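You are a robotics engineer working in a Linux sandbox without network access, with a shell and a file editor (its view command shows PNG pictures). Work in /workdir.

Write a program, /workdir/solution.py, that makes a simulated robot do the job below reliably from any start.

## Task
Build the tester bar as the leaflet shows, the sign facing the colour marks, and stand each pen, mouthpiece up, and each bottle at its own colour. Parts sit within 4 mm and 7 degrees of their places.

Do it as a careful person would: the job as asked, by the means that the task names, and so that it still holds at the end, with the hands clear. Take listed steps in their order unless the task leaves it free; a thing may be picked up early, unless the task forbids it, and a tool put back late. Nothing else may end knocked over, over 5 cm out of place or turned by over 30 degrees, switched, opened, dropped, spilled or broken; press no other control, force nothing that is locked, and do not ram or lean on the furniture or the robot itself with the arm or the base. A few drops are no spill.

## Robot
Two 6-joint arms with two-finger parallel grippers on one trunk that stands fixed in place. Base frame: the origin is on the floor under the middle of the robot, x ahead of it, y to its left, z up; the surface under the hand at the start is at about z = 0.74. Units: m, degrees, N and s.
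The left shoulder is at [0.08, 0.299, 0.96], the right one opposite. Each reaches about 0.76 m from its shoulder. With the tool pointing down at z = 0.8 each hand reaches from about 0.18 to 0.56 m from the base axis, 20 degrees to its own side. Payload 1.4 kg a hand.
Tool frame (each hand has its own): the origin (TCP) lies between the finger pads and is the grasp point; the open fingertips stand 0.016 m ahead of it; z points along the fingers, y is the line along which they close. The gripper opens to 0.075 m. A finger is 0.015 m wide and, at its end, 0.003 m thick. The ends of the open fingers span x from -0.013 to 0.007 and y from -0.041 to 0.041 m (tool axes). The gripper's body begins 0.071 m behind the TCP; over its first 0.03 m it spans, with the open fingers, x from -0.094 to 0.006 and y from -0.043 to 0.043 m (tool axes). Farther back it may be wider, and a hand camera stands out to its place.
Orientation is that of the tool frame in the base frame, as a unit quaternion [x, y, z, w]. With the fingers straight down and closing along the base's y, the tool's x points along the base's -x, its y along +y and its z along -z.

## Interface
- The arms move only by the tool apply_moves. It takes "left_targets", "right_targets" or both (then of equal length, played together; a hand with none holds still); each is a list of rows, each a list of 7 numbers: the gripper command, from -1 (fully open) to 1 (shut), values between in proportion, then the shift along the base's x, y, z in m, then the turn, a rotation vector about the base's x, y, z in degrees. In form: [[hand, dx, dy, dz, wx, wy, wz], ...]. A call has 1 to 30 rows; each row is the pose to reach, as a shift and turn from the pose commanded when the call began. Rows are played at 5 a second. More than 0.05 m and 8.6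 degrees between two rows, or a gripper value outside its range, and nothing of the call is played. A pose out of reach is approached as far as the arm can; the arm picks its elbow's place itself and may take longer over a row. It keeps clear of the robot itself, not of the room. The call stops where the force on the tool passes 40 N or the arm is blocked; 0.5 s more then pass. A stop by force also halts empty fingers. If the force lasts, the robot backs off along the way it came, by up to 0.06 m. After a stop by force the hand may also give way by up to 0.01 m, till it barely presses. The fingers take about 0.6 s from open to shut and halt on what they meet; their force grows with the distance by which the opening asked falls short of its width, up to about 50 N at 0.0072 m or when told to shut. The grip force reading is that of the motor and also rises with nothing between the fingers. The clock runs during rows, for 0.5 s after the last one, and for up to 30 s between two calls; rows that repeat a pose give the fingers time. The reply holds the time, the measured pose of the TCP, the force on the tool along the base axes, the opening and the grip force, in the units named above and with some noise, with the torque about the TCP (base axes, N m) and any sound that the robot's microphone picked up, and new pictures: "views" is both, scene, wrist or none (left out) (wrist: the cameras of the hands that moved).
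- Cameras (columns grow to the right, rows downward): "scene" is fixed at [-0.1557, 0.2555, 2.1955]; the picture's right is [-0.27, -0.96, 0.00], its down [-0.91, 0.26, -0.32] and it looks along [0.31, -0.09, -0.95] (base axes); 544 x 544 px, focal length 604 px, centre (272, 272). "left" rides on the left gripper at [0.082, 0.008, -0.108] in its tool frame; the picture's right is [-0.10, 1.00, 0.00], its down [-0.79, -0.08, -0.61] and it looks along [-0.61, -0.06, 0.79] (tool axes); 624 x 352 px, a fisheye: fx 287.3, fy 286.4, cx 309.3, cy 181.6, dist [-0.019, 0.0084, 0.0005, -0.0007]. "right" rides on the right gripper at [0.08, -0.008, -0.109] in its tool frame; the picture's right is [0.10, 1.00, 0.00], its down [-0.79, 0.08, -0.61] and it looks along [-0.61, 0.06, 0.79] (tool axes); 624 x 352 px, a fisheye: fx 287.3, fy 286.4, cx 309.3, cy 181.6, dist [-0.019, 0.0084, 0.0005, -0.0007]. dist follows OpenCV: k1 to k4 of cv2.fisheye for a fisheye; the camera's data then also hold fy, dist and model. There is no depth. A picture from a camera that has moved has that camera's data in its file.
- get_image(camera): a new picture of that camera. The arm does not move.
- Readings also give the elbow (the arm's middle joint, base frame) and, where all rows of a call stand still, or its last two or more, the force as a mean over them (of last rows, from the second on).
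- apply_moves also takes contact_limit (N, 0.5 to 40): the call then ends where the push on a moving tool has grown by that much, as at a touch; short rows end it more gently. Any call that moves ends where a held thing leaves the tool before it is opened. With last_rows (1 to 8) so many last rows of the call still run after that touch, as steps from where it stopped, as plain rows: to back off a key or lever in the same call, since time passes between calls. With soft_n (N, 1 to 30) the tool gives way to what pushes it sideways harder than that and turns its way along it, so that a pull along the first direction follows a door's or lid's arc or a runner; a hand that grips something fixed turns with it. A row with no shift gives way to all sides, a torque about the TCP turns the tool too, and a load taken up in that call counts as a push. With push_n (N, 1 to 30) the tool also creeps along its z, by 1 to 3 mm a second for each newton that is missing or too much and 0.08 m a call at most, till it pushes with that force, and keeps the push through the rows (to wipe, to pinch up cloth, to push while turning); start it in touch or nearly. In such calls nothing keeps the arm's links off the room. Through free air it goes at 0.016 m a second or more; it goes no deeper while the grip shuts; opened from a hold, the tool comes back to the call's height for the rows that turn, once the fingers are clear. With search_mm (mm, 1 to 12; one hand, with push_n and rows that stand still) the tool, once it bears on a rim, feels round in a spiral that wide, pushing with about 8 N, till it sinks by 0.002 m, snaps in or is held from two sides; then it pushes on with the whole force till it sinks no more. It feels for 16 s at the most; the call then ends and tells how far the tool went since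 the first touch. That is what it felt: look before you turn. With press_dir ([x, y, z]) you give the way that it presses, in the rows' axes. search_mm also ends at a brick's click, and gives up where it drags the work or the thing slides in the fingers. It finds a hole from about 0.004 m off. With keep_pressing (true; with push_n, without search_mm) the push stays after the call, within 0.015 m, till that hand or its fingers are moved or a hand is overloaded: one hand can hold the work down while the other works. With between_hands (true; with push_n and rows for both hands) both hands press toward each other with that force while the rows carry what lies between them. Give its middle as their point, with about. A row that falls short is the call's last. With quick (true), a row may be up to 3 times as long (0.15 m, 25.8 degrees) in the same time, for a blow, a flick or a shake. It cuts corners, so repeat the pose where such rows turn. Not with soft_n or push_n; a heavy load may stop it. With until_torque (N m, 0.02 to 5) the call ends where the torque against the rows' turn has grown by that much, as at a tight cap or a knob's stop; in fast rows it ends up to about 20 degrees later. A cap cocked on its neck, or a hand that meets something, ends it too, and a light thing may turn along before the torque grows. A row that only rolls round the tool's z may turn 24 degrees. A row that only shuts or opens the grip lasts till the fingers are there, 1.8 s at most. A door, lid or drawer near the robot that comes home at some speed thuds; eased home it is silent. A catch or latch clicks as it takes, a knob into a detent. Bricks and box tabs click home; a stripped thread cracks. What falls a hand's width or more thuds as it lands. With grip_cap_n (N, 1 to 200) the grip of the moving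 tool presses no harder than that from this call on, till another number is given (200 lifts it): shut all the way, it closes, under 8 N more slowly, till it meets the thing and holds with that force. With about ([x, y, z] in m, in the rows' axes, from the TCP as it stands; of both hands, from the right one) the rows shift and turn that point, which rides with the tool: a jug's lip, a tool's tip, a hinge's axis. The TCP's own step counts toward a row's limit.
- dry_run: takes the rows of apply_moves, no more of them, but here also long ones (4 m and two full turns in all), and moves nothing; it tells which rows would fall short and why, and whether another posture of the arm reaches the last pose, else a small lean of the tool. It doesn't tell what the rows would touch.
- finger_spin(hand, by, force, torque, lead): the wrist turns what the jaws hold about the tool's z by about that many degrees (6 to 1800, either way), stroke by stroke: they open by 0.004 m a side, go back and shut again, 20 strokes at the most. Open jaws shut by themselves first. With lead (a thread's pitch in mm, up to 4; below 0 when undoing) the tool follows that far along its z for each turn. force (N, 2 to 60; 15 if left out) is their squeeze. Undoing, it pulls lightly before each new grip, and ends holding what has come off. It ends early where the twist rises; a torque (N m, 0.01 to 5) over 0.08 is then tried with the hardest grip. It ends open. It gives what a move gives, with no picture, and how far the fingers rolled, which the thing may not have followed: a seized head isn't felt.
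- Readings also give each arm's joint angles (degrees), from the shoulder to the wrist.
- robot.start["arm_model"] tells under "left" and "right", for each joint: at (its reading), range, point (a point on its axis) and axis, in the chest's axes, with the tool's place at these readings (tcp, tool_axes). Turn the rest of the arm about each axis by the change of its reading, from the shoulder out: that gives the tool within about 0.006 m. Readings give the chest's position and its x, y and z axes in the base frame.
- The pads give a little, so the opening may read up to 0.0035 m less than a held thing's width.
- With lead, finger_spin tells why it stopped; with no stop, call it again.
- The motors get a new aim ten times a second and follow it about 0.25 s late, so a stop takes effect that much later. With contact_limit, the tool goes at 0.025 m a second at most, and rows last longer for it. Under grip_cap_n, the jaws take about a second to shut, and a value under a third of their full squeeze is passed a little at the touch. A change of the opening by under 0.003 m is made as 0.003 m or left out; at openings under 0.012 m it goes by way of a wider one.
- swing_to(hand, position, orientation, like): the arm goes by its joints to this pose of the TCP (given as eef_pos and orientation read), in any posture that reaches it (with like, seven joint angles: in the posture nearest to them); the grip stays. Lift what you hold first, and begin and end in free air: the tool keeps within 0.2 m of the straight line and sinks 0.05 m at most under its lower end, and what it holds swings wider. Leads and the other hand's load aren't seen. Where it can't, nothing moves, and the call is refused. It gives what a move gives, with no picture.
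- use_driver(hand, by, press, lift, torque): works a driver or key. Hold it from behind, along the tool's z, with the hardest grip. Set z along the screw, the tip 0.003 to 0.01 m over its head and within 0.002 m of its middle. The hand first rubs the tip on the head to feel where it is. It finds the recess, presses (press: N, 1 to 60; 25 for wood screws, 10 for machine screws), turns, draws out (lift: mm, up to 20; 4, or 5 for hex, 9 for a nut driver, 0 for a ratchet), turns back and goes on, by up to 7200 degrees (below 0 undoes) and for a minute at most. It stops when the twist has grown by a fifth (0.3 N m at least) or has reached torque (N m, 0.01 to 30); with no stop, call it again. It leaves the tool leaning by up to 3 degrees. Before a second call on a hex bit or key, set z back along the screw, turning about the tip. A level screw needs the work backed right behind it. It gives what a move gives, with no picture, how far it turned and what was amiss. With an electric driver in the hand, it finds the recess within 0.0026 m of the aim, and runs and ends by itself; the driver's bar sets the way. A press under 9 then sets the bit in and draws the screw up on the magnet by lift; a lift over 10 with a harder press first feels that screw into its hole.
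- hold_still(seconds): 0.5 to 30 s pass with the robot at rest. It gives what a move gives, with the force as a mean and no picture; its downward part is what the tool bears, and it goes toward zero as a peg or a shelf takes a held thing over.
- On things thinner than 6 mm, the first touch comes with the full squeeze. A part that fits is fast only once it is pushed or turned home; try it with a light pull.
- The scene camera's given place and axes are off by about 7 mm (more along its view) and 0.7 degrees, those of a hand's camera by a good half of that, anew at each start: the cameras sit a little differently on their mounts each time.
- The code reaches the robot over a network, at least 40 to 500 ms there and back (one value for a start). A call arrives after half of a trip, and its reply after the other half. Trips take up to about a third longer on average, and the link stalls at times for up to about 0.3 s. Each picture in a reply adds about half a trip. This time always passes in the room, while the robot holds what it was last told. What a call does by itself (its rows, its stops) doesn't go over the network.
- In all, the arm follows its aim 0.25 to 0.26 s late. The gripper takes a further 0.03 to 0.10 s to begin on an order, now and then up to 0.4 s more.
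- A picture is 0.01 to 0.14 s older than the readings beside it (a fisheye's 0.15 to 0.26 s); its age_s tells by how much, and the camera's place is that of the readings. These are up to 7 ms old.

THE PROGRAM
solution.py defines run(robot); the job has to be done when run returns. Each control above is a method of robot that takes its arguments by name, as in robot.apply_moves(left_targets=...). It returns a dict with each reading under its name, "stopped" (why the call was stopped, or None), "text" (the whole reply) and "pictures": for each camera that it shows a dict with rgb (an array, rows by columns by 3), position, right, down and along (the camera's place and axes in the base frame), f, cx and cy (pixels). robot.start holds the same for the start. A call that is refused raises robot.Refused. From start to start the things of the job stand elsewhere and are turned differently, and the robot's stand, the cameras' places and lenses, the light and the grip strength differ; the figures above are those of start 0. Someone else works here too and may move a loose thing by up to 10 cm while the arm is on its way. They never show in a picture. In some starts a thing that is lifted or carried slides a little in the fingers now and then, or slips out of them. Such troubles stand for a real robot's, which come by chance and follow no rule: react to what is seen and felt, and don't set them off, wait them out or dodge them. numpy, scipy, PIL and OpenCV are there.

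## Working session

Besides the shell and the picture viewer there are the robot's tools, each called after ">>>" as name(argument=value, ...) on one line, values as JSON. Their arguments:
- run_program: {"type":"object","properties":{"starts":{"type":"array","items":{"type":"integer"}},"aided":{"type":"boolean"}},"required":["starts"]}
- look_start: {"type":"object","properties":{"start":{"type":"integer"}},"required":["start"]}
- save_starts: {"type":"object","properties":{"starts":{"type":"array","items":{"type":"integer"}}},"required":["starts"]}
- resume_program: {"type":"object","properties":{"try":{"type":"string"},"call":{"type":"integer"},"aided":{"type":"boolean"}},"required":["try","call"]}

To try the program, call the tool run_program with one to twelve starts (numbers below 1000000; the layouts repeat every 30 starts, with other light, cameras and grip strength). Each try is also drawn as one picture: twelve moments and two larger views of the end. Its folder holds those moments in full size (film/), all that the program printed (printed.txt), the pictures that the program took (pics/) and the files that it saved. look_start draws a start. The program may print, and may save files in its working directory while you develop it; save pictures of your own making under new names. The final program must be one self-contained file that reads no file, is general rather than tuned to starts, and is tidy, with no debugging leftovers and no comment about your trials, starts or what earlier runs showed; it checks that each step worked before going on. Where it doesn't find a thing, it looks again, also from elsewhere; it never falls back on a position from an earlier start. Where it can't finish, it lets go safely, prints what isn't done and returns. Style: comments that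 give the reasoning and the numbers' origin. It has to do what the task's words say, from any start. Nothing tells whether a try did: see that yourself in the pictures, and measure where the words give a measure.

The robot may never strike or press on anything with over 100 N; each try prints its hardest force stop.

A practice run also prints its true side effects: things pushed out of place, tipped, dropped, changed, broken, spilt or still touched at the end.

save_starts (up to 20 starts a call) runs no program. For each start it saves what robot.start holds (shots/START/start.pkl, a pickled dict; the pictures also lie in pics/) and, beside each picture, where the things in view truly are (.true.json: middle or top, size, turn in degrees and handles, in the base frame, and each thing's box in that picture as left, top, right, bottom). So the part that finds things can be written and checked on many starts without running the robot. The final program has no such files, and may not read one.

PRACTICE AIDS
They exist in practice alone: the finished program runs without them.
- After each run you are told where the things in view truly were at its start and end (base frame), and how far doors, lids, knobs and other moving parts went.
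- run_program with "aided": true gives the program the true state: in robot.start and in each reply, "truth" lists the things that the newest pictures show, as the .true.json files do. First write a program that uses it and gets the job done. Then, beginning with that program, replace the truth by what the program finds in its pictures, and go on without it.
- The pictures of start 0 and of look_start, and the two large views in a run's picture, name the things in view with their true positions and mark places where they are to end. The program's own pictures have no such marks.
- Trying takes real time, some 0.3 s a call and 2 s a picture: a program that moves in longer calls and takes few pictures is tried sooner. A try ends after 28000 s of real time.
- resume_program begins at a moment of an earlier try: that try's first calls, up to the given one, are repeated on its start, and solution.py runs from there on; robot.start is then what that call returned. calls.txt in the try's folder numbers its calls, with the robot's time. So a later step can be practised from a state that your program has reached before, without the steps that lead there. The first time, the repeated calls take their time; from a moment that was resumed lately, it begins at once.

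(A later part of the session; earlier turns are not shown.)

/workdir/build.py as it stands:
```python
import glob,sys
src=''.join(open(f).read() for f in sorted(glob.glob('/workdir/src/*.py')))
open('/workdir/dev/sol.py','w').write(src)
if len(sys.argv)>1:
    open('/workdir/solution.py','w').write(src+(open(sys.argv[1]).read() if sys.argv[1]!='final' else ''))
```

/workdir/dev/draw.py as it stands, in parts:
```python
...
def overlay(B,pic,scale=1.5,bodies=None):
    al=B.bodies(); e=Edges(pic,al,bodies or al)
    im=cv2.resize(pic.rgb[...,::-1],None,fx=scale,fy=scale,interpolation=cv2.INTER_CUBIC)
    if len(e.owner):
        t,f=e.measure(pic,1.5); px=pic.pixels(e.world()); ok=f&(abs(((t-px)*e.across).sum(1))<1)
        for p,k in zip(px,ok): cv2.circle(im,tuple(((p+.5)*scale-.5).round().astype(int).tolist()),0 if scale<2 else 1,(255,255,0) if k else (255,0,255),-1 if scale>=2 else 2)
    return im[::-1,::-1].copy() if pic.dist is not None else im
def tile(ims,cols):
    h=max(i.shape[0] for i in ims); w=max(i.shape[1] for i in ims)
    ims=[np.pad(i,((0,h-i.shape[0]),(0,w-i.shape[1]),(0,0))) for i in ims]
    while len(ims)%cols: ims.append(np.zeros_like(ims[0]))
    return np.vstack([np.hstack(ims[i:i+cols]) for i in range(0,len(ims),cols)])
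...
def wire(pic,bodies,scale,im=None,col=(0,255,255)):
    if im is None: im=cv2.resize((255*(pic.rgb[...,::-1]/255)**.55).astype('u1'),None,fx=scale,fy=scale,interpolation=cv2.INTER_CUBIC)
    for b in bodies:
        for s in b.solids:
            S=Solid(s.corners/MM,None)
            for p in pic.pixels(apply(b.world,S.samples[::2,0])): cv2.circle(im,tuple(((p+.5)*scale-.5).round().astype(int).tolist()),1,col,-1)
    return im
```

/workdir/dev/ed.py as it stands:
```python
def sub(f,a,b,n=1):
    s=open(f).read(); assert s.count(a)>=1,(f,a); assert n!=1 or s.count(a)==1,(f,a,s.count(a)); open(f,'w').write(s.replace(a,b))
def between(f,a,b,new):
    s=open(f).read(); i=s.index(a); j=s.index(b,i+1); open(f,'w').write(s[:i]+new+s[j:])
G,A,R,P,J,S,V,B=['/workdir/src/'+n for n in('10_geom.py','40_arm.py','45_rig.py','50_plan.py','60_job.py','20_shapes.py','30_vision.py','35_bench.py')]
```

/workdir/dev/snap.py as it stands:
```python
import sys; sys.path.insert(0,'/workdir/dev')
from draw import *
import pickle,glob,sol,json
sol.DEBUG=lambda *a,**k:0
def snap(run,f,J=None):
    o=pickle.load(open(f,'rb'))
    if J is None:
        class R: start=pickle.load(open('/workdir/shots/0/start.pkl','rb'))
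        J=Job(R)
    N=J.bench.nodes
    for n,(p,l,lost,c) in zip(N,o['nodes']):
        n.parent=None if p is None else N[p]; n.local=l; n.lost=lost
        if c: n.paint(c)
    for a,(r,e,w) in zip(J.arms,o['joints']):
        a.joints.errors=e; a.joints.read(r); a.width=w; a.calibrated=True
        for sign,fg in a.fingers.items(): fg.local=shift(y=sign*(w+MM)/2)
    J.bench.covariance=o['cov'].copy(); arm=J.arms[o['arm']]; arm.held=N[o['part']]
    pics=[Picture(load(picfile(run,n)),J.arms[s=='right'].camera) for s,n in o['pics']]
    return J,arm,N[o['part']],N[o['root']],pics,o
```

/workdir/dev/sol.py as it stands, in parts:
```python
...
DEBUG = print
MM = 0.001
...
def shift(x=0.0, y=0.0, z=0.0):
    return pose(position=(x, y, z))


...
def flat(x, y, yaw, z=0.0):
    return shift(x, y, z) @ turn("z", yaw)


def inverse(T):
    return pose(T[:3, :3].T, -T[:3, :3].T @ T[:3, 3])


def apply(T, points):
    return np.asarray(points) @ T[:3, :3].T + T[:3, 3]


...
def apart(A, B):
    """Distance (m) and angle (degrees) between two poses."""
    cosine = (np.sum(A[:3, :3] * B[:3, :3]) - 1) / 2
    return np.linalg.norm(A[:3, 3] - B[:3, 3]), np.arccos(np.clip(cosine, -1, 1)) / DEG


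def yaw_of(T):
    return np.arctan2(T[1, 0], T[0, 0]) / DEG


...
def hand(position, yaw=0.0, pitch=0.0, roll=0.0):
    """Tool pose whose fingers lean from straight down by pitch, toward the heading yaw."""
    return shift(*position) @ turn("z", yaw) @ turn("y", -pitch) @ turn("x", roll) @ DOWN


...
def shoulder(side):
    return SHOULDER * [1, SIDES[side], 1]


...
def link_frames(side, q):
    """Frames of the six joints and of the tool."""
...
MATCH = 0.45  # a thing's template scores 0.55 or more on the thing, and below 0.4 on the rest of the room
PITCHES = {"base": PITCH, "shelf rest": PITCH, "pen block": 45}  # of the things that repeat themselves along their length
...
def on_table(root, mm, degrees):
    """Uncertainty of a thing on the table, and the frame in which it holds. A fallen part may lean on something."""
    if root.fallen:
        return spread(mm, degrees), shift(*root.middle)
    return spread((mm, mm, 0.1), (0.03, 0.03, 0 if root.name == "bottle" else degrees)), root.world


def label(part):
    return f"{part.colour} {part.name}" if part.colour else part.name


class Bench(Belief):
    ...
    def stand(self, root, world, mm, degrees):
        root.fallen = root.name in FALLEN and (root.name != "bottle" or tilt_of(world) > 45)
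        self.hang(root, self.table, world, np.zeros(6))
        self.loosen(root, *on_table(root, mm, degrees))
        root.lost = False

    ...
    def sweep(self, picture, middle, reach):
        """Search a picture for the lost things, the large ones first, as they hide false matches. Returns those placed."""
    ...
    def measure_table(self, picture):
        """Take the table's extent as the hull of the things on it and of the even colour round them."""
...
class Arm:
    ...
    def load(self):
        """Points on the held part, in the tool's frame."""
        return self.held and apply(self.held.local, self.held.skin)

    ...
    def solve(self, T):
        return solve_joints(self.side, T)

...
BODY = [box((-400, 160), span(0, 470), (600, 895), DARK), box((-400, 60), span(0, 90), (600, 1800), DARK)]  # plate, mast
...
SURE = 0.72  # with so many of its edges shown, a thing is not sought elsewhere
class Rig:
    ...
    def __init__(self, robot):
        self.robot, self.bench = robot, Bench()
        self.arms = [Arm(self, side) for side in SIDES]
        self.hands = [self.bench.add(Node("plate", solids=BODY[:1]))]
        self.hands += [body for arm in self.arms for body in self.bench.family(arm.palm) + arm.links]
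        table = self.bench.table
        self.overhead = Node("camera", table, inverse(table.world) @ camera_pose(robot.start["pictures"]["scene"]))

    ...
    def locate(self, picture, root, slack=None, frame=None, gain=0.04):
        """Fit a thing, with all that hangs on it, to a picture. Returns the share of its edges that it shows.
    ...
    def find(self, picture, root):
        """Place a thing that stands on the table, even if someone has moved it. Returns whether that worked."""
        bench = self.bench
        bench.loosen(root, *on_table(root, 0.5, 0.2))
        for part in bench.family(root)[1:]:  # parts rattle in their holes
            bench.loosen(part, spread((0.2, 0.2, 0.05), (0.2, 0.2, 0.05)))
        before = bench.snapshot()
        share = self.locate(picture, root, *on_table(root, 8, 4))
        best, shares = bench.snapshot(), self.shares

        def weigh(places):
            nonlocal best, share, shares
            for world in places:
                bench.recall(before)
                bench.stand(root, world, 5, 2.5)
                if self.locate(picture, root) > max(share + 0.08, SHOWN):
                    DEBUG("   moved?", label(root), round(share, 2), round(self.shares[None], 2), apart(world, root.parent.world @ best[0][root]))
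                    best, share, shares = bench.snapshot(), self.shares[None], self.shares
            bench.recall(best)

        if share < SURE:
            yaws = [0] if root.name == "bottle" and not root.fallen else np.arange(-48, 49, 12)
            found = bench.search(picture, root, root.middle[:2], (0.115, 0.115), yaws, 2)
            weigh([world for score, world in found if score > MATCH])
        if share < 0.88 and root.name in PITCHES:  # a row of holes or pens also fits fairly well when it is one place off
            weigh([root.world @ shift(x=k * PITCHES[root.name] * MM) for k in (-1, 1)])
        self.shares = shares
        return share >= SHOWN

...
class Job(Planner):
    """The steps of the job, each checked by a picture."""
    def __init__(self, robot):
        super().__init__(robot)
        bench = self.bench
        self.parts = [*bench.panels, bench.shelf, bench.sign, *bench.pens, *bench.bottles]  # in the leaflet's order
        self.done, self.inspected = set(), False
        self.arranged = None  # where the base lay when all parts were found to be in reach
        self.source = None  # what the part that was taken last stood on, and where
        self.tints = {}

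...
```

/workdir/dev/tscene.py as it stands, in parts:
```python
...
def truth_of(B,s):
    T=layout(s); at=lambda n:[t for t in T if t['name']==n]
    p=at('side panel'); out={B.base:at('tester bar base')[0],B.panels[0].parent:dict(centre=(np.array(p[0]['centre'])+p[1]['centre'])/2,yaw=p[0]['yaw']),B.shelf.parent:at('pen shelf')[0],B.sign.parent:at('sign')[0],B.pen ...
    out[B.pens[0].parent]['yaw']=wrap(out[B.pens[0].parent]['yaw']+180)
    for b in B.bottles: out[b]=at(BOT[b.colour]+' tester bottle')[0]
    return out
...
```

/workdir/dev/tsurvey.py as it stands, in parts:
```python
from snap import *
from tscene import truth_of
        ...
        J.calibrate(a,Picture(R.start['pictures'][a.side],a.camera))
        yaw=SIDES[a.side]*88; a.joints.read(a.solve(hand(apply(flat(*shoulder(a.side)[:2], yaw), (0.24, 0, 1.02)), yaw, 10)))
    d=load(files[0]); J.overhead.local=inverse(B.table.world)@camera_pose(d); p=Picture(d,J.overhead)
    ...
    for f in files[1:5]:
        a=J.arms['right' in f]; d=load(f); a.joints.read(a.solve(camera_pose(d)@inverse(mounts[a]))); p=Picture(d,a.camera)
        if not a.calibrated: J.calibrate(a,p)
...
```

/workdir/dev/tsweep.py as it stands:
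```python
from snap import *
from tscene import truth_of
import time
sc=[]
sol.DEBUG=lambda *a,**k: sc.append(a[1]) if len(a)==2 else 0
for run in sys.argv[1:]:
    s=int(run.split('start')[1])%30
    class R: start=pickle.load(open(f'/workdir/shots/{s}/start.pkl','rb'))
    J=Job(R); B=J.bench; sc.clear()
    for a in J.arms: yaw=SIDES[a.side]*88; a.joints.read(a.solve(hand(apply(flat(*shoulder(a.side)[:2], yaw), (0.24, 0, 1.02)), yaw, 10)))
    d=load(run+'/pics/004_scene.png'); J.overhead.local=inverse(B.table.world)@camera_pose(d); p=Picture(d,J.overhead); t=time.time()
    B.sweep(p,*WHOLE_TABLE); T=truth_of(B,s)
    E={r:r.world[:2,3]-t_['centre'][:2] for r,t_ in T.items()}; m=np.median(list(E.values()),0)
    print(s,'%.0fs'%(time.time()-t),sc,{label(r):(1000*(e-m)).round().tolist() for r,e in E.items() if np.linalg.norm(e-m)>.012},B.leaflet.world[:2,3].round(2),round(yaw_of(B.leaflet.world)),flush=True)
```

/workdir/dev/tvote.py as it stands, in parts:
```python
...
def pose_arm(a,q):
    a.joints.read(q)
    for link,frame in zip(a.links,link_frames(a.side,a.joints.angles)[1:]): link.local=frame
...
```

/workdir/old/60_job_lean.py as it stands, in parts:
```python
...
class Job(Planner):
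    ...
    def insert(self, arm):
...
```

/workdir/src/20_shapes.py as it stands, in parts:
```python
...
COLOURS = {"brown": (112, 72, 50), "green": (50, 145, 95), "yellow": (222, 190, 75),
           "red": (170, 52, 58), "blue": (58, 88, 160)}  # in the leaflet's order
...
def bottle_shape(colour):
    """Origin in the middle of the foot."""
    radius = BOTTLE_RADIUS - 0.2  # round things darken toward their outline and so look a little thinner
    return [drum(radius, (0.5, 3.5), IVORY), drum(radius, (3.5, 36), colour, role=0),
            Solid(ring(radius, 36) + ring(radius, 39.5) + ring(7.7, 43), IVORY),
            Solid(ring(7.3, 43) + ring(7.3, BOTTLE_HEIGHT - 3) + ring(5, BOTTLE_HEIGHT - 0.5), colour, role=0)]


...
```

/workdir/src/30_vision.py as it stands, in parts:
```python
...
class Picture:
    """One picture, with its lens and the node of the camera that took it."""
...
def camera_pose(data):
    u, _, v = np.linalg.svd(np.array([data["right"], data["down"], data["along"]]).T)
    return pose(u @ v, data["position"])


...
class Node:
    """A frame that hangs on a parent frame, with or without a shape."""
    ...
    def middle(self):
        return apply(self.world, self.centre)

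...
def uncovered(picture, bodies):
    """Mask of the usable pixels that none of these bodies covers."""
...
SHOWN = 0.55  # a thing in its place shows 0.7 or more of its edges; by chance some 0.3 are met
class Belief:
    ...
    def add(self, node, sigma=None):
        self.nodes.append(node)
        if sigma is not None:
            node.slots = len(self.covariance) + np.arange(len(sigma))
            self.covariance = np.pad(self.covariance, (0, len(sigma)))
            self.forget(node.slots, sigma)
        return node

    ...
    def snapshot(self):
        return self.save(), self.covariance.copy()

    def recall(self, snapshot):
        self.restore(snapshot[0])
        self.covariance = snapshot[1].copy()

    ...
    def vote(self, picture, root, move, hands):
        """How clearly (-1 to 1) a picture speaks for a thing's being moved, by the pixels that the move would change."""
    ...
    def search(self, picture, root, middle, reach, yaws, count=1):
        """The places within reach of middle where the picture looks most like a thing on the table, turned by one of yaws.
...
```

View /tmp/a.png

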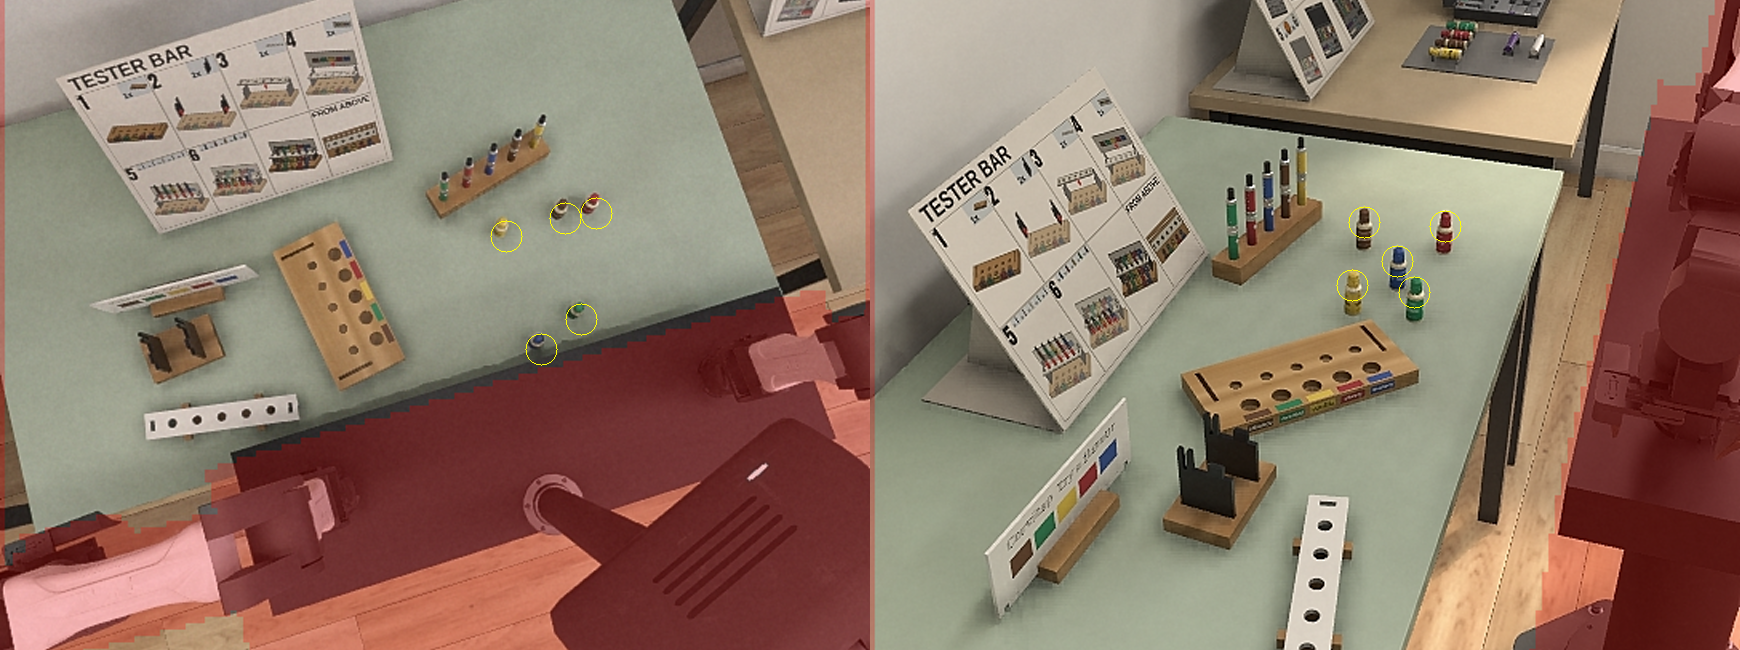

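```bash
cd /workdir; cat > /tmp/e1.py <<'E'
import sys; sys.path.insert(0,'dev')
from ed import *
sub(R,'''Node("plate", solids=BODY[:1]))]''','''Node("plate", None, shift(0.015), BODY[:1]))]  # ahead by the scene camera's error''')
between(R,'        def weigh(places):','        self.shares = shares\n','''        def try_at(world, gain):
            nonlocal best, share, shares
            bench.recall(before)
            bench.stand(root, world, 5, 2.5)
            better = self.locate(picture, root) > max(share + gain, SHOWN)
            if better:
                DEBUG("   moved?", label(root), round(share, 2), round(self.shares[None], 2), apart(world, root.parent.world @ best[0][root]))
                best, share, shares = bench.snapshot(), self.shares[None], self.shares
            bench.recall(best)
            return better

        if share < SURE:
            yaws = [0] if root.name == "bottle" and not root.fallen else np.arange(-48, 49, 12)
            for score, world in bench.search(picture, root, root.middle[:2], (0.115, 0.115), yaws, 2):
                if score > MATCH:
                    try_at(world, 0.08)
        # A row of holes or pens shows most of its edges even when it is taken to lie some places off.
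        for move in [shift(k * PITCHES[root.name] * MM) for k in (-1, 1) if root.name in PITCHES]:
            while bench.vote(picture, root, move, self.hands) > 0.25 and try_at(root.world @ move, -0.1):
                pass
''')
E
python3 /tmp/e1.py; python3 build.py; cat > /tmp/t2.py <<'E'
import sys; sys.path.insert(0,'/workdir/dev')
from snap import *
import time
res=[]
for run in ['/workdir/runs/018_start%d'%s for s in (15,18,20,22,24)]:
    fs=sorted(glob.glob(run+'/ob_*.pkl'))[::4]
    for f in fs:
        o=pickle.load(open(f,'rb'))
        class R: start=pickle.load(open('/workdir/shots/0/start.pkl','rb'))
        J=Job(R); allN=J.bench.nodes; J.bench.nodes=[n for n in allN if n.name not in('link','plate')]
        J,arm,part,root,pics,o=snap(run,f,J); J.bench.nodes=allN
        for a in J.arms:
            for link,frame in zip(a.links,link_frames(a.side,a.joints.angles)[1:]): link.local=frame
        if root is not J.bench.base: continue
        for p in pics:
            sh=J.locate(p,root,*on_table(root,8,4)); t=time.time()
            v=[float(J.bench.vote(p,root,shift(k*.04),J.hands)) for k in (-1,1)]
            res.append((max(v),sh,time.time()-t))
            if max(v)>-.2: print(f,part.name,round(sh,2),v)
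res=np.array(res); print(len(res),np.percentile(res[:,0],[0,10,50,90,100]),res[:,2].mean(),np.percentile(res[:,1],[0,10,50]))
E
OMP_NUM_THREADS=1 python3 /tmp/t2.py & cd dev; sed -i 's/a.joints.read(a.solve(hand(apply(flat(\*shoulder(a.side)\[:2\], yaw), (0.24, 0, 1.02)), yaw, 10)))/pose_arm(a,a.solve(hand(apply(flat(*shoulder(a.side)[:2], yaw), (0.24, 0, 1.02)), yaw, 10)))/; s/a.joints.read(a.solve(camera_pose(d)@inverse(mounts\[a\])))/pose_arm(a,a.solve(camera_pose(d)@inverse(mounts[a])))/; s/^from snap import \*/from tvote import */' tsurvey.py; OMP_NUM_THREADS=1 python3 tsurvey.py ../runs/018_start{16,19,21,25}; wait
```

```text
     calibrate left [np.float64(0.9), np.float64(0.88)] [-0.3  0.3  3.3 -0.1 -0.   0.2]
     calibrate right [np.float64(0.7), np.float64(0.9)] [-1.6 -4.4 -7.6 -0.1  0.   0.4]
16 base 0.94 panel b 0.91 shelf r 0.93 sign bl 0.76 pen blo 0.79 blue bo 0.92 red bot 0.93 green b 0.92 brown b 0.84 | | yellow  0.81 |  {'base': [9.0, 7.0], 'panel block': [7.0, 8.0], 'shelf rest': [6.0, 8.0], 'sign block': [8.0, 12.0], 'pen block': [10.0, 5.0], 'blue bottle': [11.0, 5.0], 'red bottle': [10.0, 4.0], 'green bottle': [10.0, 5.0], 'brown bottle': [12.0, 4.0]} [0.62, 0.36] -96
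98 [-0.90611356 -0.86057009 -0.74320877 -0.64530259 -0.46887967] 0.04901251744250862 [0.77407412 0.83732158 0.89302615]
     calibrate left [np.float64(0.88), np.float64(0.78)] [ 2.  -4.7 -5.9 -0.1  0.1 -0.2]
     calibrate right [np.float64(0.49), np.float64(0.93)] [ 1.5 -4.8 -0.2  0.   0.2  0. ]
     calibrate right [np.float64(0.78), np.float64(0.91)] [ 1.5 -4.4 -0.8  0.1  0.1 -0.1]
19 base 0.89 panel b 0.98 shelf r 0.94 sign bl 0.88 pen blo 0.84 blue bo 0.97 red bot 1.00 yellow  0.90 brown b 0.91 |  {'panel block': [-7.0, 8.0], 'blue bottle': [28.0, -77.0], 'green bottle': [151.0, 244.0]} [0.57, 0.29] -87
     calibrate left [np.float64(0.91), np.float64(0.75)] [ 0.9 -1.7 -2.  -0.2  0.1 -0.2]
     calibrate right [np.float64(0.8), np.float64(0.95)] [-0.1 -2.5  0.3  0.   0.1 -0.1]
        moved? pen block 0.84 0.85 (np.float64(0.045100699891223554), np.float64(0.01266996423077238))
21 base 0.95 panel b 0.96 shelf r 0.88 sign bl 0.80 pen blo 0.85 red bot 0.99 green b 0.99 | blue bo 0.97 | | yellow  0.97 |  {'base': [11.0, 3.0], 'pen block': [13.0, 5.0], 'blue bottle': [14.0, 2.0], 'red bottle': [15.0, 4.0], 'yellow bottle': [10.0, 1.0], 'green bottle': [13.0, 3.0], 'brown bottle': [13.0, 7.0]} [0.74, 0.18] -90
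     calibrate left [np.float64(0.88), np.float64(0.74)] [ 2.  -0.5 -5.2 -0.1  0.1 -0.3]
     calibrate right [np.float64(0.36), np.float64(0.91)] [ 0.8 -3.3 -0.6 -0.  -0.   0.1]
     calibrate right [np.float64(0.81), np.float64(0.88)] [ 1.7 -3.4  3.9  0.1  0.  -0. ]
25 base 0.91 panel b 0.90 shelf r 0.92 sign bl 0.83 pen blo 0.77 blue bo 0.85 red bot 0.88 green b 0.90 brown b 0.87 | | | |  {'panel block': [-10.0, -3.0], 'pen block': [-10.0, -3.0]} [0.66, 0.14] -90
```

```bash
cd /workdir; cat > /tmp/e1.py <<'E'
import sys; sys.path.insert(0,'dev')
from ed import *
between(B,'    def sweep(','    def measure_table(','''    def sweep(self, picture, middle, reach):
        """Search a picture for the lost things. Returns those that it places."""
        def best_place(root):
            found = [(0, None)]
            for root.local, most in root.rests:
                found += self.search(picture, root, middle, reach, np.arange(-most, most + 1, 12))
            return max(found, key=lambda result: result[0])

        def place(root):
            score, world = best_place(root)
            DEBUG(root.colour or root.name, round(float(score), 2), end='; ')
            if score > (0 if root is self.leaflet else MATCH):  # that only counts as an obstacle, so its best match will do
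                self.stand(root, world, 5, 2.5)

        # Large things go first, as they hide false matches. Of the bottles the surest do, as one may pass for another.
        lost = [root for root in self.roots if root.lost]
        for root in lost:
            if root not in self.bottles:
                place(root)
        for bottle in sorted((root for root in lost if root in self.bottles), key=lambda root: -best_place(root)[0]):
            place(bottle)
        return [root for root in lost if not root.lost and root is not self.leaflet]

''')
between(B,'        # Brown comes last','    def root(self','''        self.bottles = [self.root("bottle", bottle_shape(colour)) for colour in reversed(COLOURS.values())]
        for bottle, name in zip(self.bottles, reversed(COLOURS)):
            bottle.colour = name

''')
E
python3 /tmp/e1.py; python3 build.py; cd dev; (OMP_NUM_THREADS=1 python3 tsurvey.py ../runs/018_start{19,23} ../runs/015_start2 | grep -v calib) & cat tplan.py twatch.py;  OMP_NUM_THREADS=1 python3 twatch.py 3 14 21; wait
```

```text
import sys; sys.path.insert(0,'/workdir/dev')
from draw import *
import pickle,time
LF={**pickle.load(open('dev/leaflets0.pkl','rb')),**pickle.load(open('dev/leaflets15.pkl','rb'))}
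LF[6]=flat(.66,.1,-93,.74); LF[10]=flat(.62,.2,-90,.74); LF[16]=flat(.611,.358,-99,.74)
def setup(s,cls=Planner):
    class R: start=pickle.load(open(f'shots/{s}/start.pkl','rb'))
    P=cls(R); B=P.bench; set_truth(B,s); B.stand(B.leaflet,LF[s],5,2)
    for p,c in zip(B.pens,['green','red','blue','brown','yellow']): p.paint(c)
    if yaw_of(B.pens[0].parent.world)>0: print('flip')
    B.measure_table(Picture(R.start['pictures']['scene'],P.overhead)); return P,B
def plot(P,way,s):
    B=P.bench; im=np.full((330,480,3),255,'u1'); px=lambda p:np.c_[(.75-p[:,1])*400,(.9-p[:,0])*400].astype(int)
    g=np.stack(np.meshgrid(.75-np.arange(480)/400,.9-np.arange(330)/400)[::-1],-1); im[B.over_table(g)>0]=(215,235,215)
    for r in B.roots: cv2.polylines(im,[px(P.outline(r))],True,(0,0,0))
    c=np.array([[-.13,-.06,0],[.13,-.06,0],[.13,.06,0],[-.13,.06,0]])
    for W in way[1::2]: cv2.polylines(im,[px(apply(W,c))],True,(200,170,170))
    cv2.polylines(im,[px(apply(way[-1],c))],True,(0,0,255),2); cv2.putText(im,str(s),(3,20),0,.7,(0,0,255),2); return im
if __name__=='__main__':
  ims=[]
  for s in map(int,sys.argv[1:]):
    P,B=setup(s); t=time.time(); parts=[*B.panels,B.shelf,B.sign,*B.pens,*B.bottles]
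    try:
        way,block=P.plan_slide(parts); im=plot(P,way,s); g=way[-1]; n=[]; w=way; t=time.time()-t
        for b in block: b.lost=True
        while len(w)>1:
            B.stand(B.base,w[0],1,1); arm,op,grip,ww=P.plan_stroke(w); n.append(arm.side[0]+str(len(ww)-1)); w=w[len(ww)-1:]
        print(s,'%.0fs'%t,g[:2,3].round(2),round(yaw_of(g)),'steps',len(way),'block',len(block),n,'cost %.1f'%P.rehearse(parts,g,block),flush=True)
    except Trouble as e: print(s,e,flush=True); im=plot(P,[B.base.world],s)
    ims.append(im)
  cv2.imwrite('v/p%s.png'%sys.argv[1],tile(ims,4))
import sys; sys.path.insert(0,'/workdir/dev')
from tplan import *
for s in map(int,sys.argv[1:]):
    P,B=setup(s,Job); parts=P.parts
    try: way,block=P.plan_slide(parts)
    except Trouble as e: print(s,e); continue
    for b in block: b.lost=True
    B.stand(B.base,way[-1],1,1); out=f'{s} {way[-1][:2,3].round(2)} {yaw_of(way[-1]):.0f} n{len(way)} b{len(block)} '
    tt=0
    for part in parts:
        if part in block: continue
        plan=P.choose(part,B.base.world@P.seat(part)); kind=KINDS[part.name]; arm=plan.arm; w=P.other(arm)
        planned=B.base.world@P.seat(part)@turn('z',kind.puts[plan.put]); busy=arm.solve(kind.put_poses(planned,plan.grasp)[0])
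        arm.held=part; arm.grip=0; par,loc=part.parent,part.local; part.parent=arm.joints; part.local=inverse(kind.grasps[plan.grasp])
        target=planned[:3,3]+(0,0,kind.gates[0]+.01)
        t=time.time(); q=next(P.viewpoints(w,target,.22,yaw_of(B.base.world)+kind.sides,busy),None)
        out+=f"{part.name[:2]}{arm.side[0]}{plan.cost:.0f}"+('--NONE ' if q is None else '@%.0f '%(100*np.linalg.norm((forward(w.side,q)@w.camera.local)[:3,3]-target)))
        tt=max(tt,time.time()-t)
        if q is not None and s==13: print(apply(inverse(forward(w.side,q)@w.camera.local),target)); 
        arm.held=None; arm.grip=.075; part.parent=B.base; part.local=P.seat(part)
    print(out,'%.1fs'%tt,flush=True)
19 base 0.89 panel b 0.98 shelf r 0.94 sign bl 0.88 pen blo 0.84 blue bo 1.00 red bot 0.91 yellow  0.90 green b 0.97 brown b 1.00 |  {'panel block': [-7.0, 8.0], 'red bottle': [5.0, 56.0], 'brown bottle': [-7.0, -50.0]} [0.57, 0.29] -87
23 base 0.91 panel b 0.96 shelf r 0.95 sign bl 0.87 pen blo 0.89 red bot 1.00 yellow  0.96 green b 1.00 brown b 1.00 | blue bo 0.99 |  {'red bottle': [3.0, -83.0], 'brown bottle': [-17.0, 83.0]} [0.64, 0.33] -93
2 base 0.99 panel b 0.96 shelf r 0.87 pen blo 0.80 blue bo 0.93 red bot 1.00 brown b 0.97 | sign bl 0.32 green b 0.99 | sign bl 0.29 | sign bl 0.36 |  {'base': [-19.0, 5.0], 'panel block': [-19.0, 7.0], 'shelf rest': [-20.0, 6.0], 'sign block': [-5.0, -539.0], 'pen block': [-19.0, 5.0], 'blue bottle': [-19.0, 5.0], 'red bottle': [-110.0, 77.0], 'yellow bottle': [-18.0, 7.0], 'green bottle': [-17.0, 13.0], 'brown bottle': [74.0, -67.0]} [0.58, 0.68] -90Traceback (most recent call last):
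  File "/workdir/dev/twatch.py", line 2, in <module>
    from tplan import *
  File "/workdir/dev/tplan.py", line 4, in <module>
    LF={**pickle.load(open('dev/leaflets0.pkl','rb')),**pickle.load(open('dev/leaflets15.pkl','rb'))}
                      ~~~~^^^^^^^^^^^^^^^^^^^^^^^^^^
FileNotFoundError: [Errno 2] No such file or directory: 'dev/leaflets0.pkl'
```

```bash
cd /workdir; (OMP_NUM_THREADS=1 python3 dev/twatch.py 3 14 21 7) & cat > /tmp/t1.py <<'E'
import sys; sys.path.insert(0,'/workdir/dev')
from tvote import *
ims=[]
for s,f in ((2,'/workdir/runs/015_start2/pics/005_scene.png'),):
    class R: start=pickle.load(open(f'/workdir/shots/{s}/start.pkl','rb'))
    J=Job(R); B=J.bench
    for a in J.arms: yaw=SIDES[a.side]*88; pose_arm(a,a.solve(hand(apply(flat(*shoulder(a.side)[:2], yaw), (0.24, 0, 1.02)), yaw, 10)))
    d=load(f); J.overhead.local=inverse(B.table.world)@camera_pose(d); p=Picture(d,J.overhead)
    T=truth_of(B,s); B.sweep(p,*WHOLE_TABLE); print(sc, T[B.sign.parent])
    u=uncovered(p,J.hands)
    im=overlay(B,p,2); u=cv2.resize(u,None,fx=2,fy=2); im[u<.5]=(im[u<.5]*.75+(0,0,60)).astype('u1')
    ims.append(im)
cv2.imwrite('/tmp/a.png',tile(ims,1))
E
OMP_NUM_THREADS=1 python3 /tmp/t1.py; head -3 runs/016_start2/out.txt; wait
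```

```text
3 [0.4 0.1] -39 n21 b0 sil0@40 sil0@36 shl0@30 sil0@30 per0@37 per0@35 per1@28 per1@33 per1@35 bor2@37 bor2@41 bor1@36 bor2@40 bor2@42  1.2s
14 [0.4 0.2] -36 n19 b0 sil0@34 sil0@36 shl0@40 sil1@30 per0@37 per0@34 per1@37 per1@29 per1@36 bor1@37 bor2@42 bor1@39 bor1@40 bor2@40  1.3s
[0.35, 0.92, 0.88, 0.78, 0.49, 0.85, 0.88, 0.8, 0.53, 0.72, 0.65] {'name': 'sign', 'centre': [0.66, 0.551, 0.79], 'size': [0.248, 0.004, 0.088], 'yaw': -96.0, 'tilt': 2, 'foot_top_z': [0.746, 0.834], 'box': [516, 253, 584, 312]}
 [pic 3 scene t=12]
leaflet 0.59; base 0.92; panel block 0.88; shelf rest 0.78; sign block 0.77; pen block 0.83; blue 0.72; red 0.76; yellow 0.8; green 0.65; brown 0.85;  [pic 5 right t=46]
unseen ['sign block', 'yellow bottle']
21 [0.4 0.2] -23 n16 b0 sil0@32 sil0@37 shl0@32 sil6@29 per2@33 per2@36 per2@40 per2@36 per1@42 bor2@46 bor2@42 bor1@44 bor1@37 bor1@44  1.5s
7 [0.4 0.1] -48 n8 b1 sil0@34 sil0@38 shl0@38 sil1@32 per1@43 per0@34 per1@34 per2@43 per1@35 bor1@37 bor2@40 bor2@44 bor3@41  1.2s
```

View /tmp/a.png

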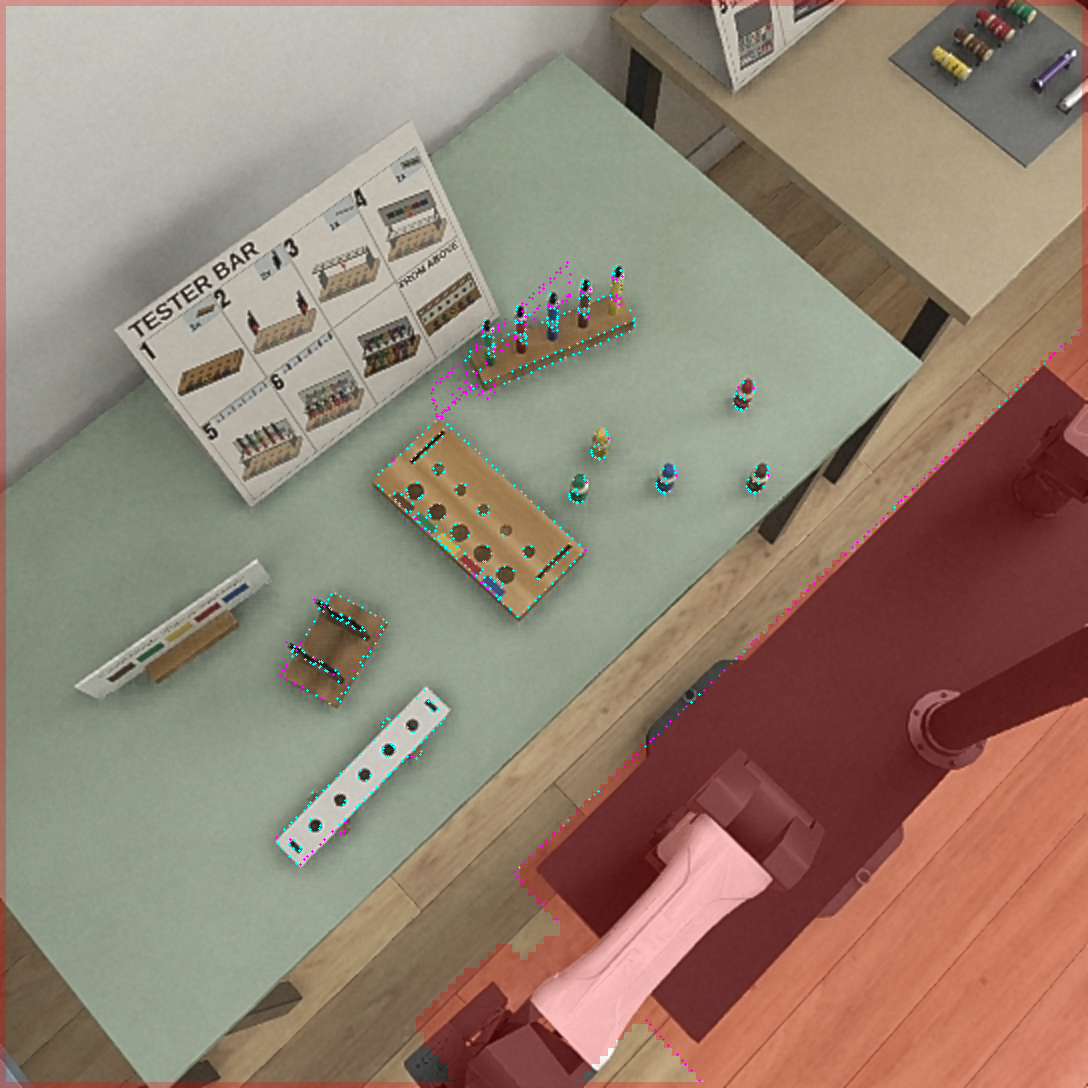

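```bash
cd /workdir; cat > dev/tleaf.py <<'E'
from tvote import *
import time
LF={**pickle.load(open('/workdir/dev/leaflets0.pkl','rb')),**pickle.load(open('/workdir/dev/leaflets15.pkl','rb'))}
fs=sorted(glob.glob('/workdir/runs/01[5-8]*/pics/00[45]_scene.png'))
for f in fs[int(sys.argv[1])::2]:
    s=int(f.split('start')[1].split('/')[0])%30
    class R: start=pickle.load(open(f'/workdir/shots/{s}/start.pkl','rb'))
    J=Job(R); B=J.bench
    for a in J.arms: yaw=SIDES[a.side]*88; pose_arm(a,a.solve(hand(apply(flat(*shoulder(a.side)[:2], yaw), (0.24, 0, 1.02)), yaw, 10)))
    d=load(f); J.overhead.local=inverse(B.table.world)@camera_pose(d); p=Picture(d,J.overhead)
    r=B.leaflet; out=f'{s} ref {LF[s][:2,3].round(2)} {yaw_of(LF[s]):.0f}'
    for step,most in eval(sys.argv[2]):
        r.local=r.rests[0][0]; t=time.time()
        res=B.search(p,r,*WHOLE_TABLE,np.arange(-most,most+1,step),3)
        out+=' | '+' '.join(f'{sc:.2f} {W[:2,3].round(2)} {yaw_of(W):.0f}' for sc,W in res[:1])+' %.0fs'%(time.time()-t)
    print(out,flush=True)
E
cd dev; (OMP_NUM_THREADS=1 python3 tleaf.py 0 "[(12,48),(6,24)]" > /tmp/l0.txt &); OMP_NUM_THREADS=1 python3 tleaf.py 1 "[(12,48),(6,24)]" > /tmp/l1.txt; sleep 15; cat /tmp/l0.txt /tmp/l1.txt | sort -n
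```

```text
1 ref [0.7 0.1] -93 | 0.58 [0.7 0.1] -93 6s | 0.58 [0.7 0.1] -93 5s
2 ref [0.7 0.2] -93 | 0.35 [0.6 0.7] -90 5s | 0.35 [0.6 0.7] -90 5s
2 ref [0.7 0.2] -93 | 0.35 [0.6 0.7] -90 6s | 0.35 [0.6 0.7] -90 5s
3 ref [0.6 0.2] -90 | 0.55 [0.6 0.2] -90 5s | 0.55 [0.6 0.2] -88 5s
3 ref [0.6 0.2] -90 | 0.55 [0.6 0.2] -90 5s | 0.55 [0.6 0.2] -88 5s
4 ref [0.6 0.2] -87 | 0.64 [0.6 0.2] -87 5s | 0.65 [0.6 0.2] -86 5s
4 ref [0.6 0.2] -87 | 0.64 [0.6 0.2] -87 5s | 0.65 [0.6 0.2] -86 5s
5 ref [0.7 0.2] -90 | 0.64 [0.7 0.2] -90 6s | 0.64 [0.7 0.2] -90 5s
6 ref [0.4 0.1] -90 | 0.55 [0.6 0.2] -96 4s | 0.57 [0.6 0.2] -98 4s
7 ref [0.6 0.2] -78 | 0.61 [0.6 0.3] -78 4s | 0.61 [0.6 0.3] -78 4s
8 ref [0.7 0.1] -90 | 0.65 [0.7 0.1] -90 4s | 0.65 [0.7 0.1] -90 4s
9 ref [0.7 0.1] -93 | 0.60 [0.7 0.1] -93 4s | 0.61 [0.7 0.1] -92 4s
10 ref [0.4 0.1] -90 | 0.61 [0.7 0.1] -93 6s | 0.61 [0.7 0.1] -93 5s
11 ref [0.6 0.1] -90 | 0.54 [0.6 0.1] -90 6s | 0.55 [0.6 0.1] -92 6s
12 ref [0.7 0. ] -90 | 0.38 [ 0.7 -0. ] -84 5s | 0.39 [0.7 0. ] -86 5s
13 ref [0.7 0.3] -87 | 0.61 [0.7 0.3] -87 6s | 0.63 [0.7 0.3] -86 6s
14 ref [0.7 0.2] -87 | 0.60 [0.7 0.2] -87 4s | 0.60 [0.7 0.2] -87 4s
15 ref [0.7 0.2] -90 | 0.65 [0.7 0.2] -90 4s | 0.67 [0.7 0.2] -88 4s
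16 ref [0.4 0.1] -90 | 0.65 [0.6 0.4] -96 4s | 0.65 [0.6 0.4] -96 4s
17 ref [0.7 0.2] -81 | 0.63 [0.7 0.2] -81 4s | 0.63 [0.7 0.2] -81 4s
18 ref [0.7 0.2] -90 | 0.64 [0.7 0.2] -90 4s | 0.64 [0.7 0.2] -90 4s
19 ref [0.6 0.3] -87 | 0.62 [0.6 0.3] -87 4s | 0.64 [0.6 0.3] -88 4s
20 ref [0.7 0.3] -87 | 0.67 [0.7 0.3] -87 4s | 0.67 [0.7 0.3] -87 4s
21 ref [0.7 0.2] -90 | 0.50 [0.7 0.2] -90 4s | 0.50 [0.7 0.2] -90 4s
22 ref [0.7 0. ] -96 | 0.68 [0.7 0. ] -96 4s | 0.68 [ 0.7 -0. ] -94 5s
23 ref [0.6 0.3] -93 | 0.64 [0.6 0.3] -93 5s | 0.65 [0.6 0.3] -92 5s
24 ref [0.7 0.2] -90 | 0.61 [0.7 0.2] -90 5s | 0.61 [0.7 0.2] -90 5s
25 ref [0.7 0.1] -90 | 0.60 [0.7 0.1] -90 5s | 0.61 [0.7 0.1] -88 5s
```

```bash
cd /workdir; diff <(sed -n '/def search/,$p' old/src_018/30_vision.py) <(sed -n '/def search/,$p' src/30_vision.py); cat > /tmp/t1.py <<'E'
import sys; sys.path.insert(0,'/workdir/dev')
from tvote import *
np.set_printoptions(precision=3,suppress=True,linewidth=170)
LF={**pickle.load(open('/workdir/dev/leaflets0.pkl','rb')),**pickle.load(open('/workdir/dev/leaflets15.pkl','rb'))}
ims=[]
for s,f in ((2,'/workdir/runs/015_start2/pics/005_scene.png'),(12,'/workdir/runs/016_start12/pics/005_scene.png')):
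    class R: start=pickle.load(open(f'/workdir/shots/{s}/start.pkl','rb'))
    J=Job(R); B=J.bench
    for a in J.arms: yaw=SIDES[a.side]*88; pose_arm(a,a.solve(hand(apply(flat(*shoulder(a.side)[:2], yaw), (0.24, 0, 1.02)), yaw, 10)))
    d=load(f); J.overhead.local=inverse(B.table.world)@camera_pose(d); p=Picture(d,J.overhead)
    r=B.leaflet; r.local=r.rests[0][0]; print(LF[s][:2,3],r.centre)
    res=B.search(p,r,LF[s][:2,3]+(.07,0),(.1,.1),np.arange(-12,13,6),2); print([(sc,W[:2,3],yaw_of(W)) for sc,W in res])
    B.stand(r,res[0][1],1,1); ims.append(wire(p,[r],1.5))
cv2.imwrite('/tmp/a.png',tile(ims,2))
E
OMP_NUM_THREADS=1 python3 /tmp/t1.py
```

```text
2c2
<         """The places within reach of middle where the picture looks most like a thing on the table.
---
>         """The places within reach of middle where the picture looks most like a thing on the table, turned by one of yaws.
6c6
<         start = flat(*root.world[:2, 3], 0, root.world[2, 3])
---
>         start = shift(*-root.middle[:2]) @ root.world
20c20
<             world = shift(*centre - start[:2, 3]) @ start @ turn("z", yaw)
---
>             world = flat(*centre, yaw) @ start
25c25
<             feet = apply(world, root.centre) * (1, 1, 0) + (0, 0, TABLE_Z + 6 * MM) + moves
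---
>             feet = np.r_[centre, TABLE_Z + 6 * MM] + moves
35c35
<         results = [max((scan(fine, world[:2, 3], yaw + k, (grid, grid), grid / 4, 3.3 * rays) for k in turns),
---
>         results = [max((scan(fine, apply(world, root.centre)[:2], yaw + k, (grid, grid), grid / 4, 3.3 * rays) for k in turns),
[0.74  0.202] [0.    0.078 0.13 ]
[(np.float32(0.5867885), array([0.74, 0.2 ]), np.float64(-91.5)), (np.float32(0.5837539), array([0.74 , 0.202]), np.float64(-93.0))]
[0.743 0.009] [0.    0.078 0.13 ]
[(np.float32(0.6699705), array([0.743, 0.011]), np.float64(-90.0)), (np.float32(0.62740415), array([0.743, 0.004]), np.float64(-87.0))]
```

```bash
cd /workdir; cat > /tmp/e1.py <<'E'
import sys; sys.path.insert(0,'dev')
from ed import *
sub(B,'''            found = [(0, None)]
            for root.local, most in root.rests:
                found += self.search(picture, root, middle, reach, np.arange(-most, most + 1, 12))
''','''            found, beyond = [(0, None)], (0.12 * (root is self.leaflet), 0)  # it stands behind the things to be reached
            for root.local, most in root.rests:
                found += self.search(picture, root, np.add(middle, beyond), reach, np.arange(-most, most + 1, 12))
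''')
E
python3 /tmp/e1.py; python3 build.py; cd dev; sed -i 's/^    for a in J.arms: yaw=SIDES\[a.side\]\*88; a.joints.read(/    for a in J.arms: yaw=SIDES[a.side]*88; pose_arm(a,/; s/^from snap import \*/from tvote import */; s/d=load(run+.\/pics\/004_scene.png.)/d=load(glob.glob(run+"\/pics\/00[45]_scene.png")[0])/' tsweep.py; (OMP_NUM_THREADS=1 python3 tsweep.py ../runs/016_start{2,3,4,5,6,7} > /tmp/l0.txt &); OMP_NUM_THREADS=1 python3 tsweep.py ../runs/016_start{8,9,10,11,12,13} > /tmp/l1.txt; sleep 15; cat /tmp/l0.txt /tmp/l1.txt | sort -n
```

```text
2 55s [0.57, 0.92, 0.88, 0.78, 0.77, 0.83, 0.88, 0.8, 0.53, 0.72, 0.65] {'red bottle': [-90.0, 71.0], 'brown bottle': [95.0, -72.0]} [0.7 0.2] -93
3 58s [0.55, 0.92, 0.82, 0.77, 0.76, 0.82, 0.89, 0.57, 0.81, 0.76, 0.68] {'red bottle': [-48.0, 54.0], 'brown bottle': [43.0, -50.0]} [0.6 0.2] -90
4 55s [0.65, 0.92, 0.83, 0.82, 0.74, 0.82, 0.81, 0.74, 0.48, 0.65, 0.58] {'red bottle': [48.0, -133.0], 'brown bottle': [-51.0, 134.0]} [0.6 0.2] -87
5 46s [0.64, 0.9, 0.85, 0.75, 0.69, 0.85, 0.8, 0.72, 0.46, 0.65, 0.56] {'red bottle': [14.0, -177.0], 'brown bottle': [-11.0, 178.0]} [0.7 0.2] -90
6 45s [0.55, 0.9, 0.9, 0.67, 0.76, 0.79, 0.88, 0.81, 0.57, 0.76, 0.75] {'red bottle': [128.0, -67.0], 'brown bottle': [-134.0, 64.0]} [0.6 0.2] -96
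7 46s [0.61, 0.89, 0.88, 0.77, 0.63, 0.84, 0.79, 0.7, 0.68, 0.56, 0.56] {} [0.6 0.3] -78
8 58s [0.65, 0.92, 0.84, 0.79, 0.77, 0.86, 0.82, 0.75, 0.49, 0.62, 0.58] {'red bottle': [306.0, -88.0], 'brown bottle': [-314.0, 93.0]} [0.7 0.1] -90
9 58s [0.6, 0.9, 0.87, 0.8, 0.83, 0.84, 0.88, 0.84, 0.81, 0.54, 0.75] {'red bottle': [-79.0, -132.0], 'brown bottle': [80.0, 132.0]} [0.7 0.1] -93
10 45s [0.61, 0.92, 0.89, 0.8, 0.81, 0.82, 0.88, 0.54, 0.75, 0.75, 0.71] {'red bottle': [105.0, -90.0], 'brown bottle': [-102.0, 96.0]} [0.7 0.1] -93
11 61s [0.54, 0.91, 0.88, 0.72, 0.76, 0.79, 0.78, 0.78, 0.45, 0.69, 0.63] {'red bottle': [228.0, -76.0], 'brown bottle': [-231.0, 74.0]} [0.6 0.1] -90
12 52s [0.67, 0.9, 0.9, 0.79, 0.78, 0.88, 0.82, 0.47, 0.71, 0.69, 0.6] {'red bottle': [78.0, 39.0], 'brown bottle': [-86.0, -37.0]} [0.7 0. ] -90
13 48s [0.61, 0.92, 0.86, 0.83, 0.7, 0.8, 0.86, 0.75, 0.47, 0.68, 0.62] {'red bottle': [175.0, -117.0], 'brown bottle': [-177.0, 122.0]} [0.7 0.3] -87
```

```bash
cd /workdir; cat > /tmp/e1.py <<'E'
import sys; sys.path.insert(0,'dev')
from ed import *
between(B,'        # Large things go first','        return [root for root in lost if not','''        # Large things go first, as they hide false matches. One bottle may pass for another, so the surest come next
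        # and the brown one last: its dull pattern suits them all.
        lost = [root for root in self.roots if root.lost]
        for root in lost:
            if root not in self.bottles:
                place(root)
        for bottle in sorted((root for root in lost if root in self.bottles),
                             key=lambda root: 1 if root.colour == "brown" else -best_place(root)[0]):
            place(bottle)
''')
between(B,'        self.bottles = [self.root("bottle"','    def root(self','''        self.bottles = [self.root("bottle", bottle_shape(colour)) for colour in COLOURS.values()]
        for bottle, name in zip(self.bottles, COLOURS):
            bottle.colour = name

''')
sub(J,'''[*bench.panels, bench.shelf, bench.sign, *bench.pens, *bench.bottles]''','''[*bench.panels, bench.shelf, bench.sign, *bench.pens, *reversed(bench.bottles)]''')
E
python3 /tmp/e1.py; python3 build.py; cd dev; (OMP_NUM_THREADS=1 python3 tsweep.py ../runs/016_start{2,5} > /tmp/l0.txt &); OMP_NUM_THREADS=1 python3 tsweep.py ../runs/018_start{19,21} > /tmp/l1.txt; sleep 15; cat /tmp/l0.txt /tmp/l1.txt | sort -n; cat ../lg.py; cat ../build.py
```

```text
2 52s [0.57, 0.92, 0.88, 0.78, 0.77, 0.83, 0.8, 0.76, 0.72, 0.65, 0.84] {} [0.7 0.2] -93
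5 44s [0.64, 0.9, 0.85, 0.75, 0.69, 0.85, 0.72, 0.69, 0.65, 0.56, 0.77] {} [0.7 0.2] -90
19 47s [0.63, 0.9, 0.83, 0.64, 0.69, 0.85, 0.78, 0.75, 0.62, 0.5, 0.8] {} [0.6 0.3] -87
21 55s [0.5, 0.64, 0.91, 0.66, 0.85, 0.55, 0.88, 0.87, 0.87, 0.85, 0.89] {'pen block': [12.0, 43.0]} [0.7 0.2] -90
import sys,re
run,a,b=sys.argv[1],int(sys.argv[2]),int(sys.argv[3])
if '_' not in run: run=run.replace('.','_start')
n=0; out=''
for l in open(f'/workdir/runs/{run}/out.txt'):
    m=re.match(r' \[pic (\d+) (\w)',l) or re.match(r'== CK (\d+) ()',l)
    if m: n=int(m[1])
    if not a<=n<=b or re.match(r'(left|right)_|time_s',l): continue
    if m and m[2]: out+=f'#{m[1]}{m[2]} '; continue
    if 'jump?' in l and len(sys.argv)<5:
        out+=re.sub(r' +jump\?.*','',l.rstrip()); continue
    l=re.sub(r'(\d\.\d{3})\d+',r'\1',l); l=re.sub(r'array|[(),\']|observe \w+ |True ','',l); l=re.sub(r' +',' ',l).replace('[ ','[').replace(' ]',']').replace('. ',' ').replace('.]',']')
    out+=l[:230].rstrip()+'\n'
print(out)
import glob,sys
src=''.join(open(f).read() for f in sorted(glob.glob('/workdir/src/*.py')))
open('/workdir/dev/sol.py','w').write(src)
if len(sys.argv)>1:
    open('/workdir/solution.py','w').write(src+(open(sys.argv[1]).read() if sys.argv[1]!='final' else ''))
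```

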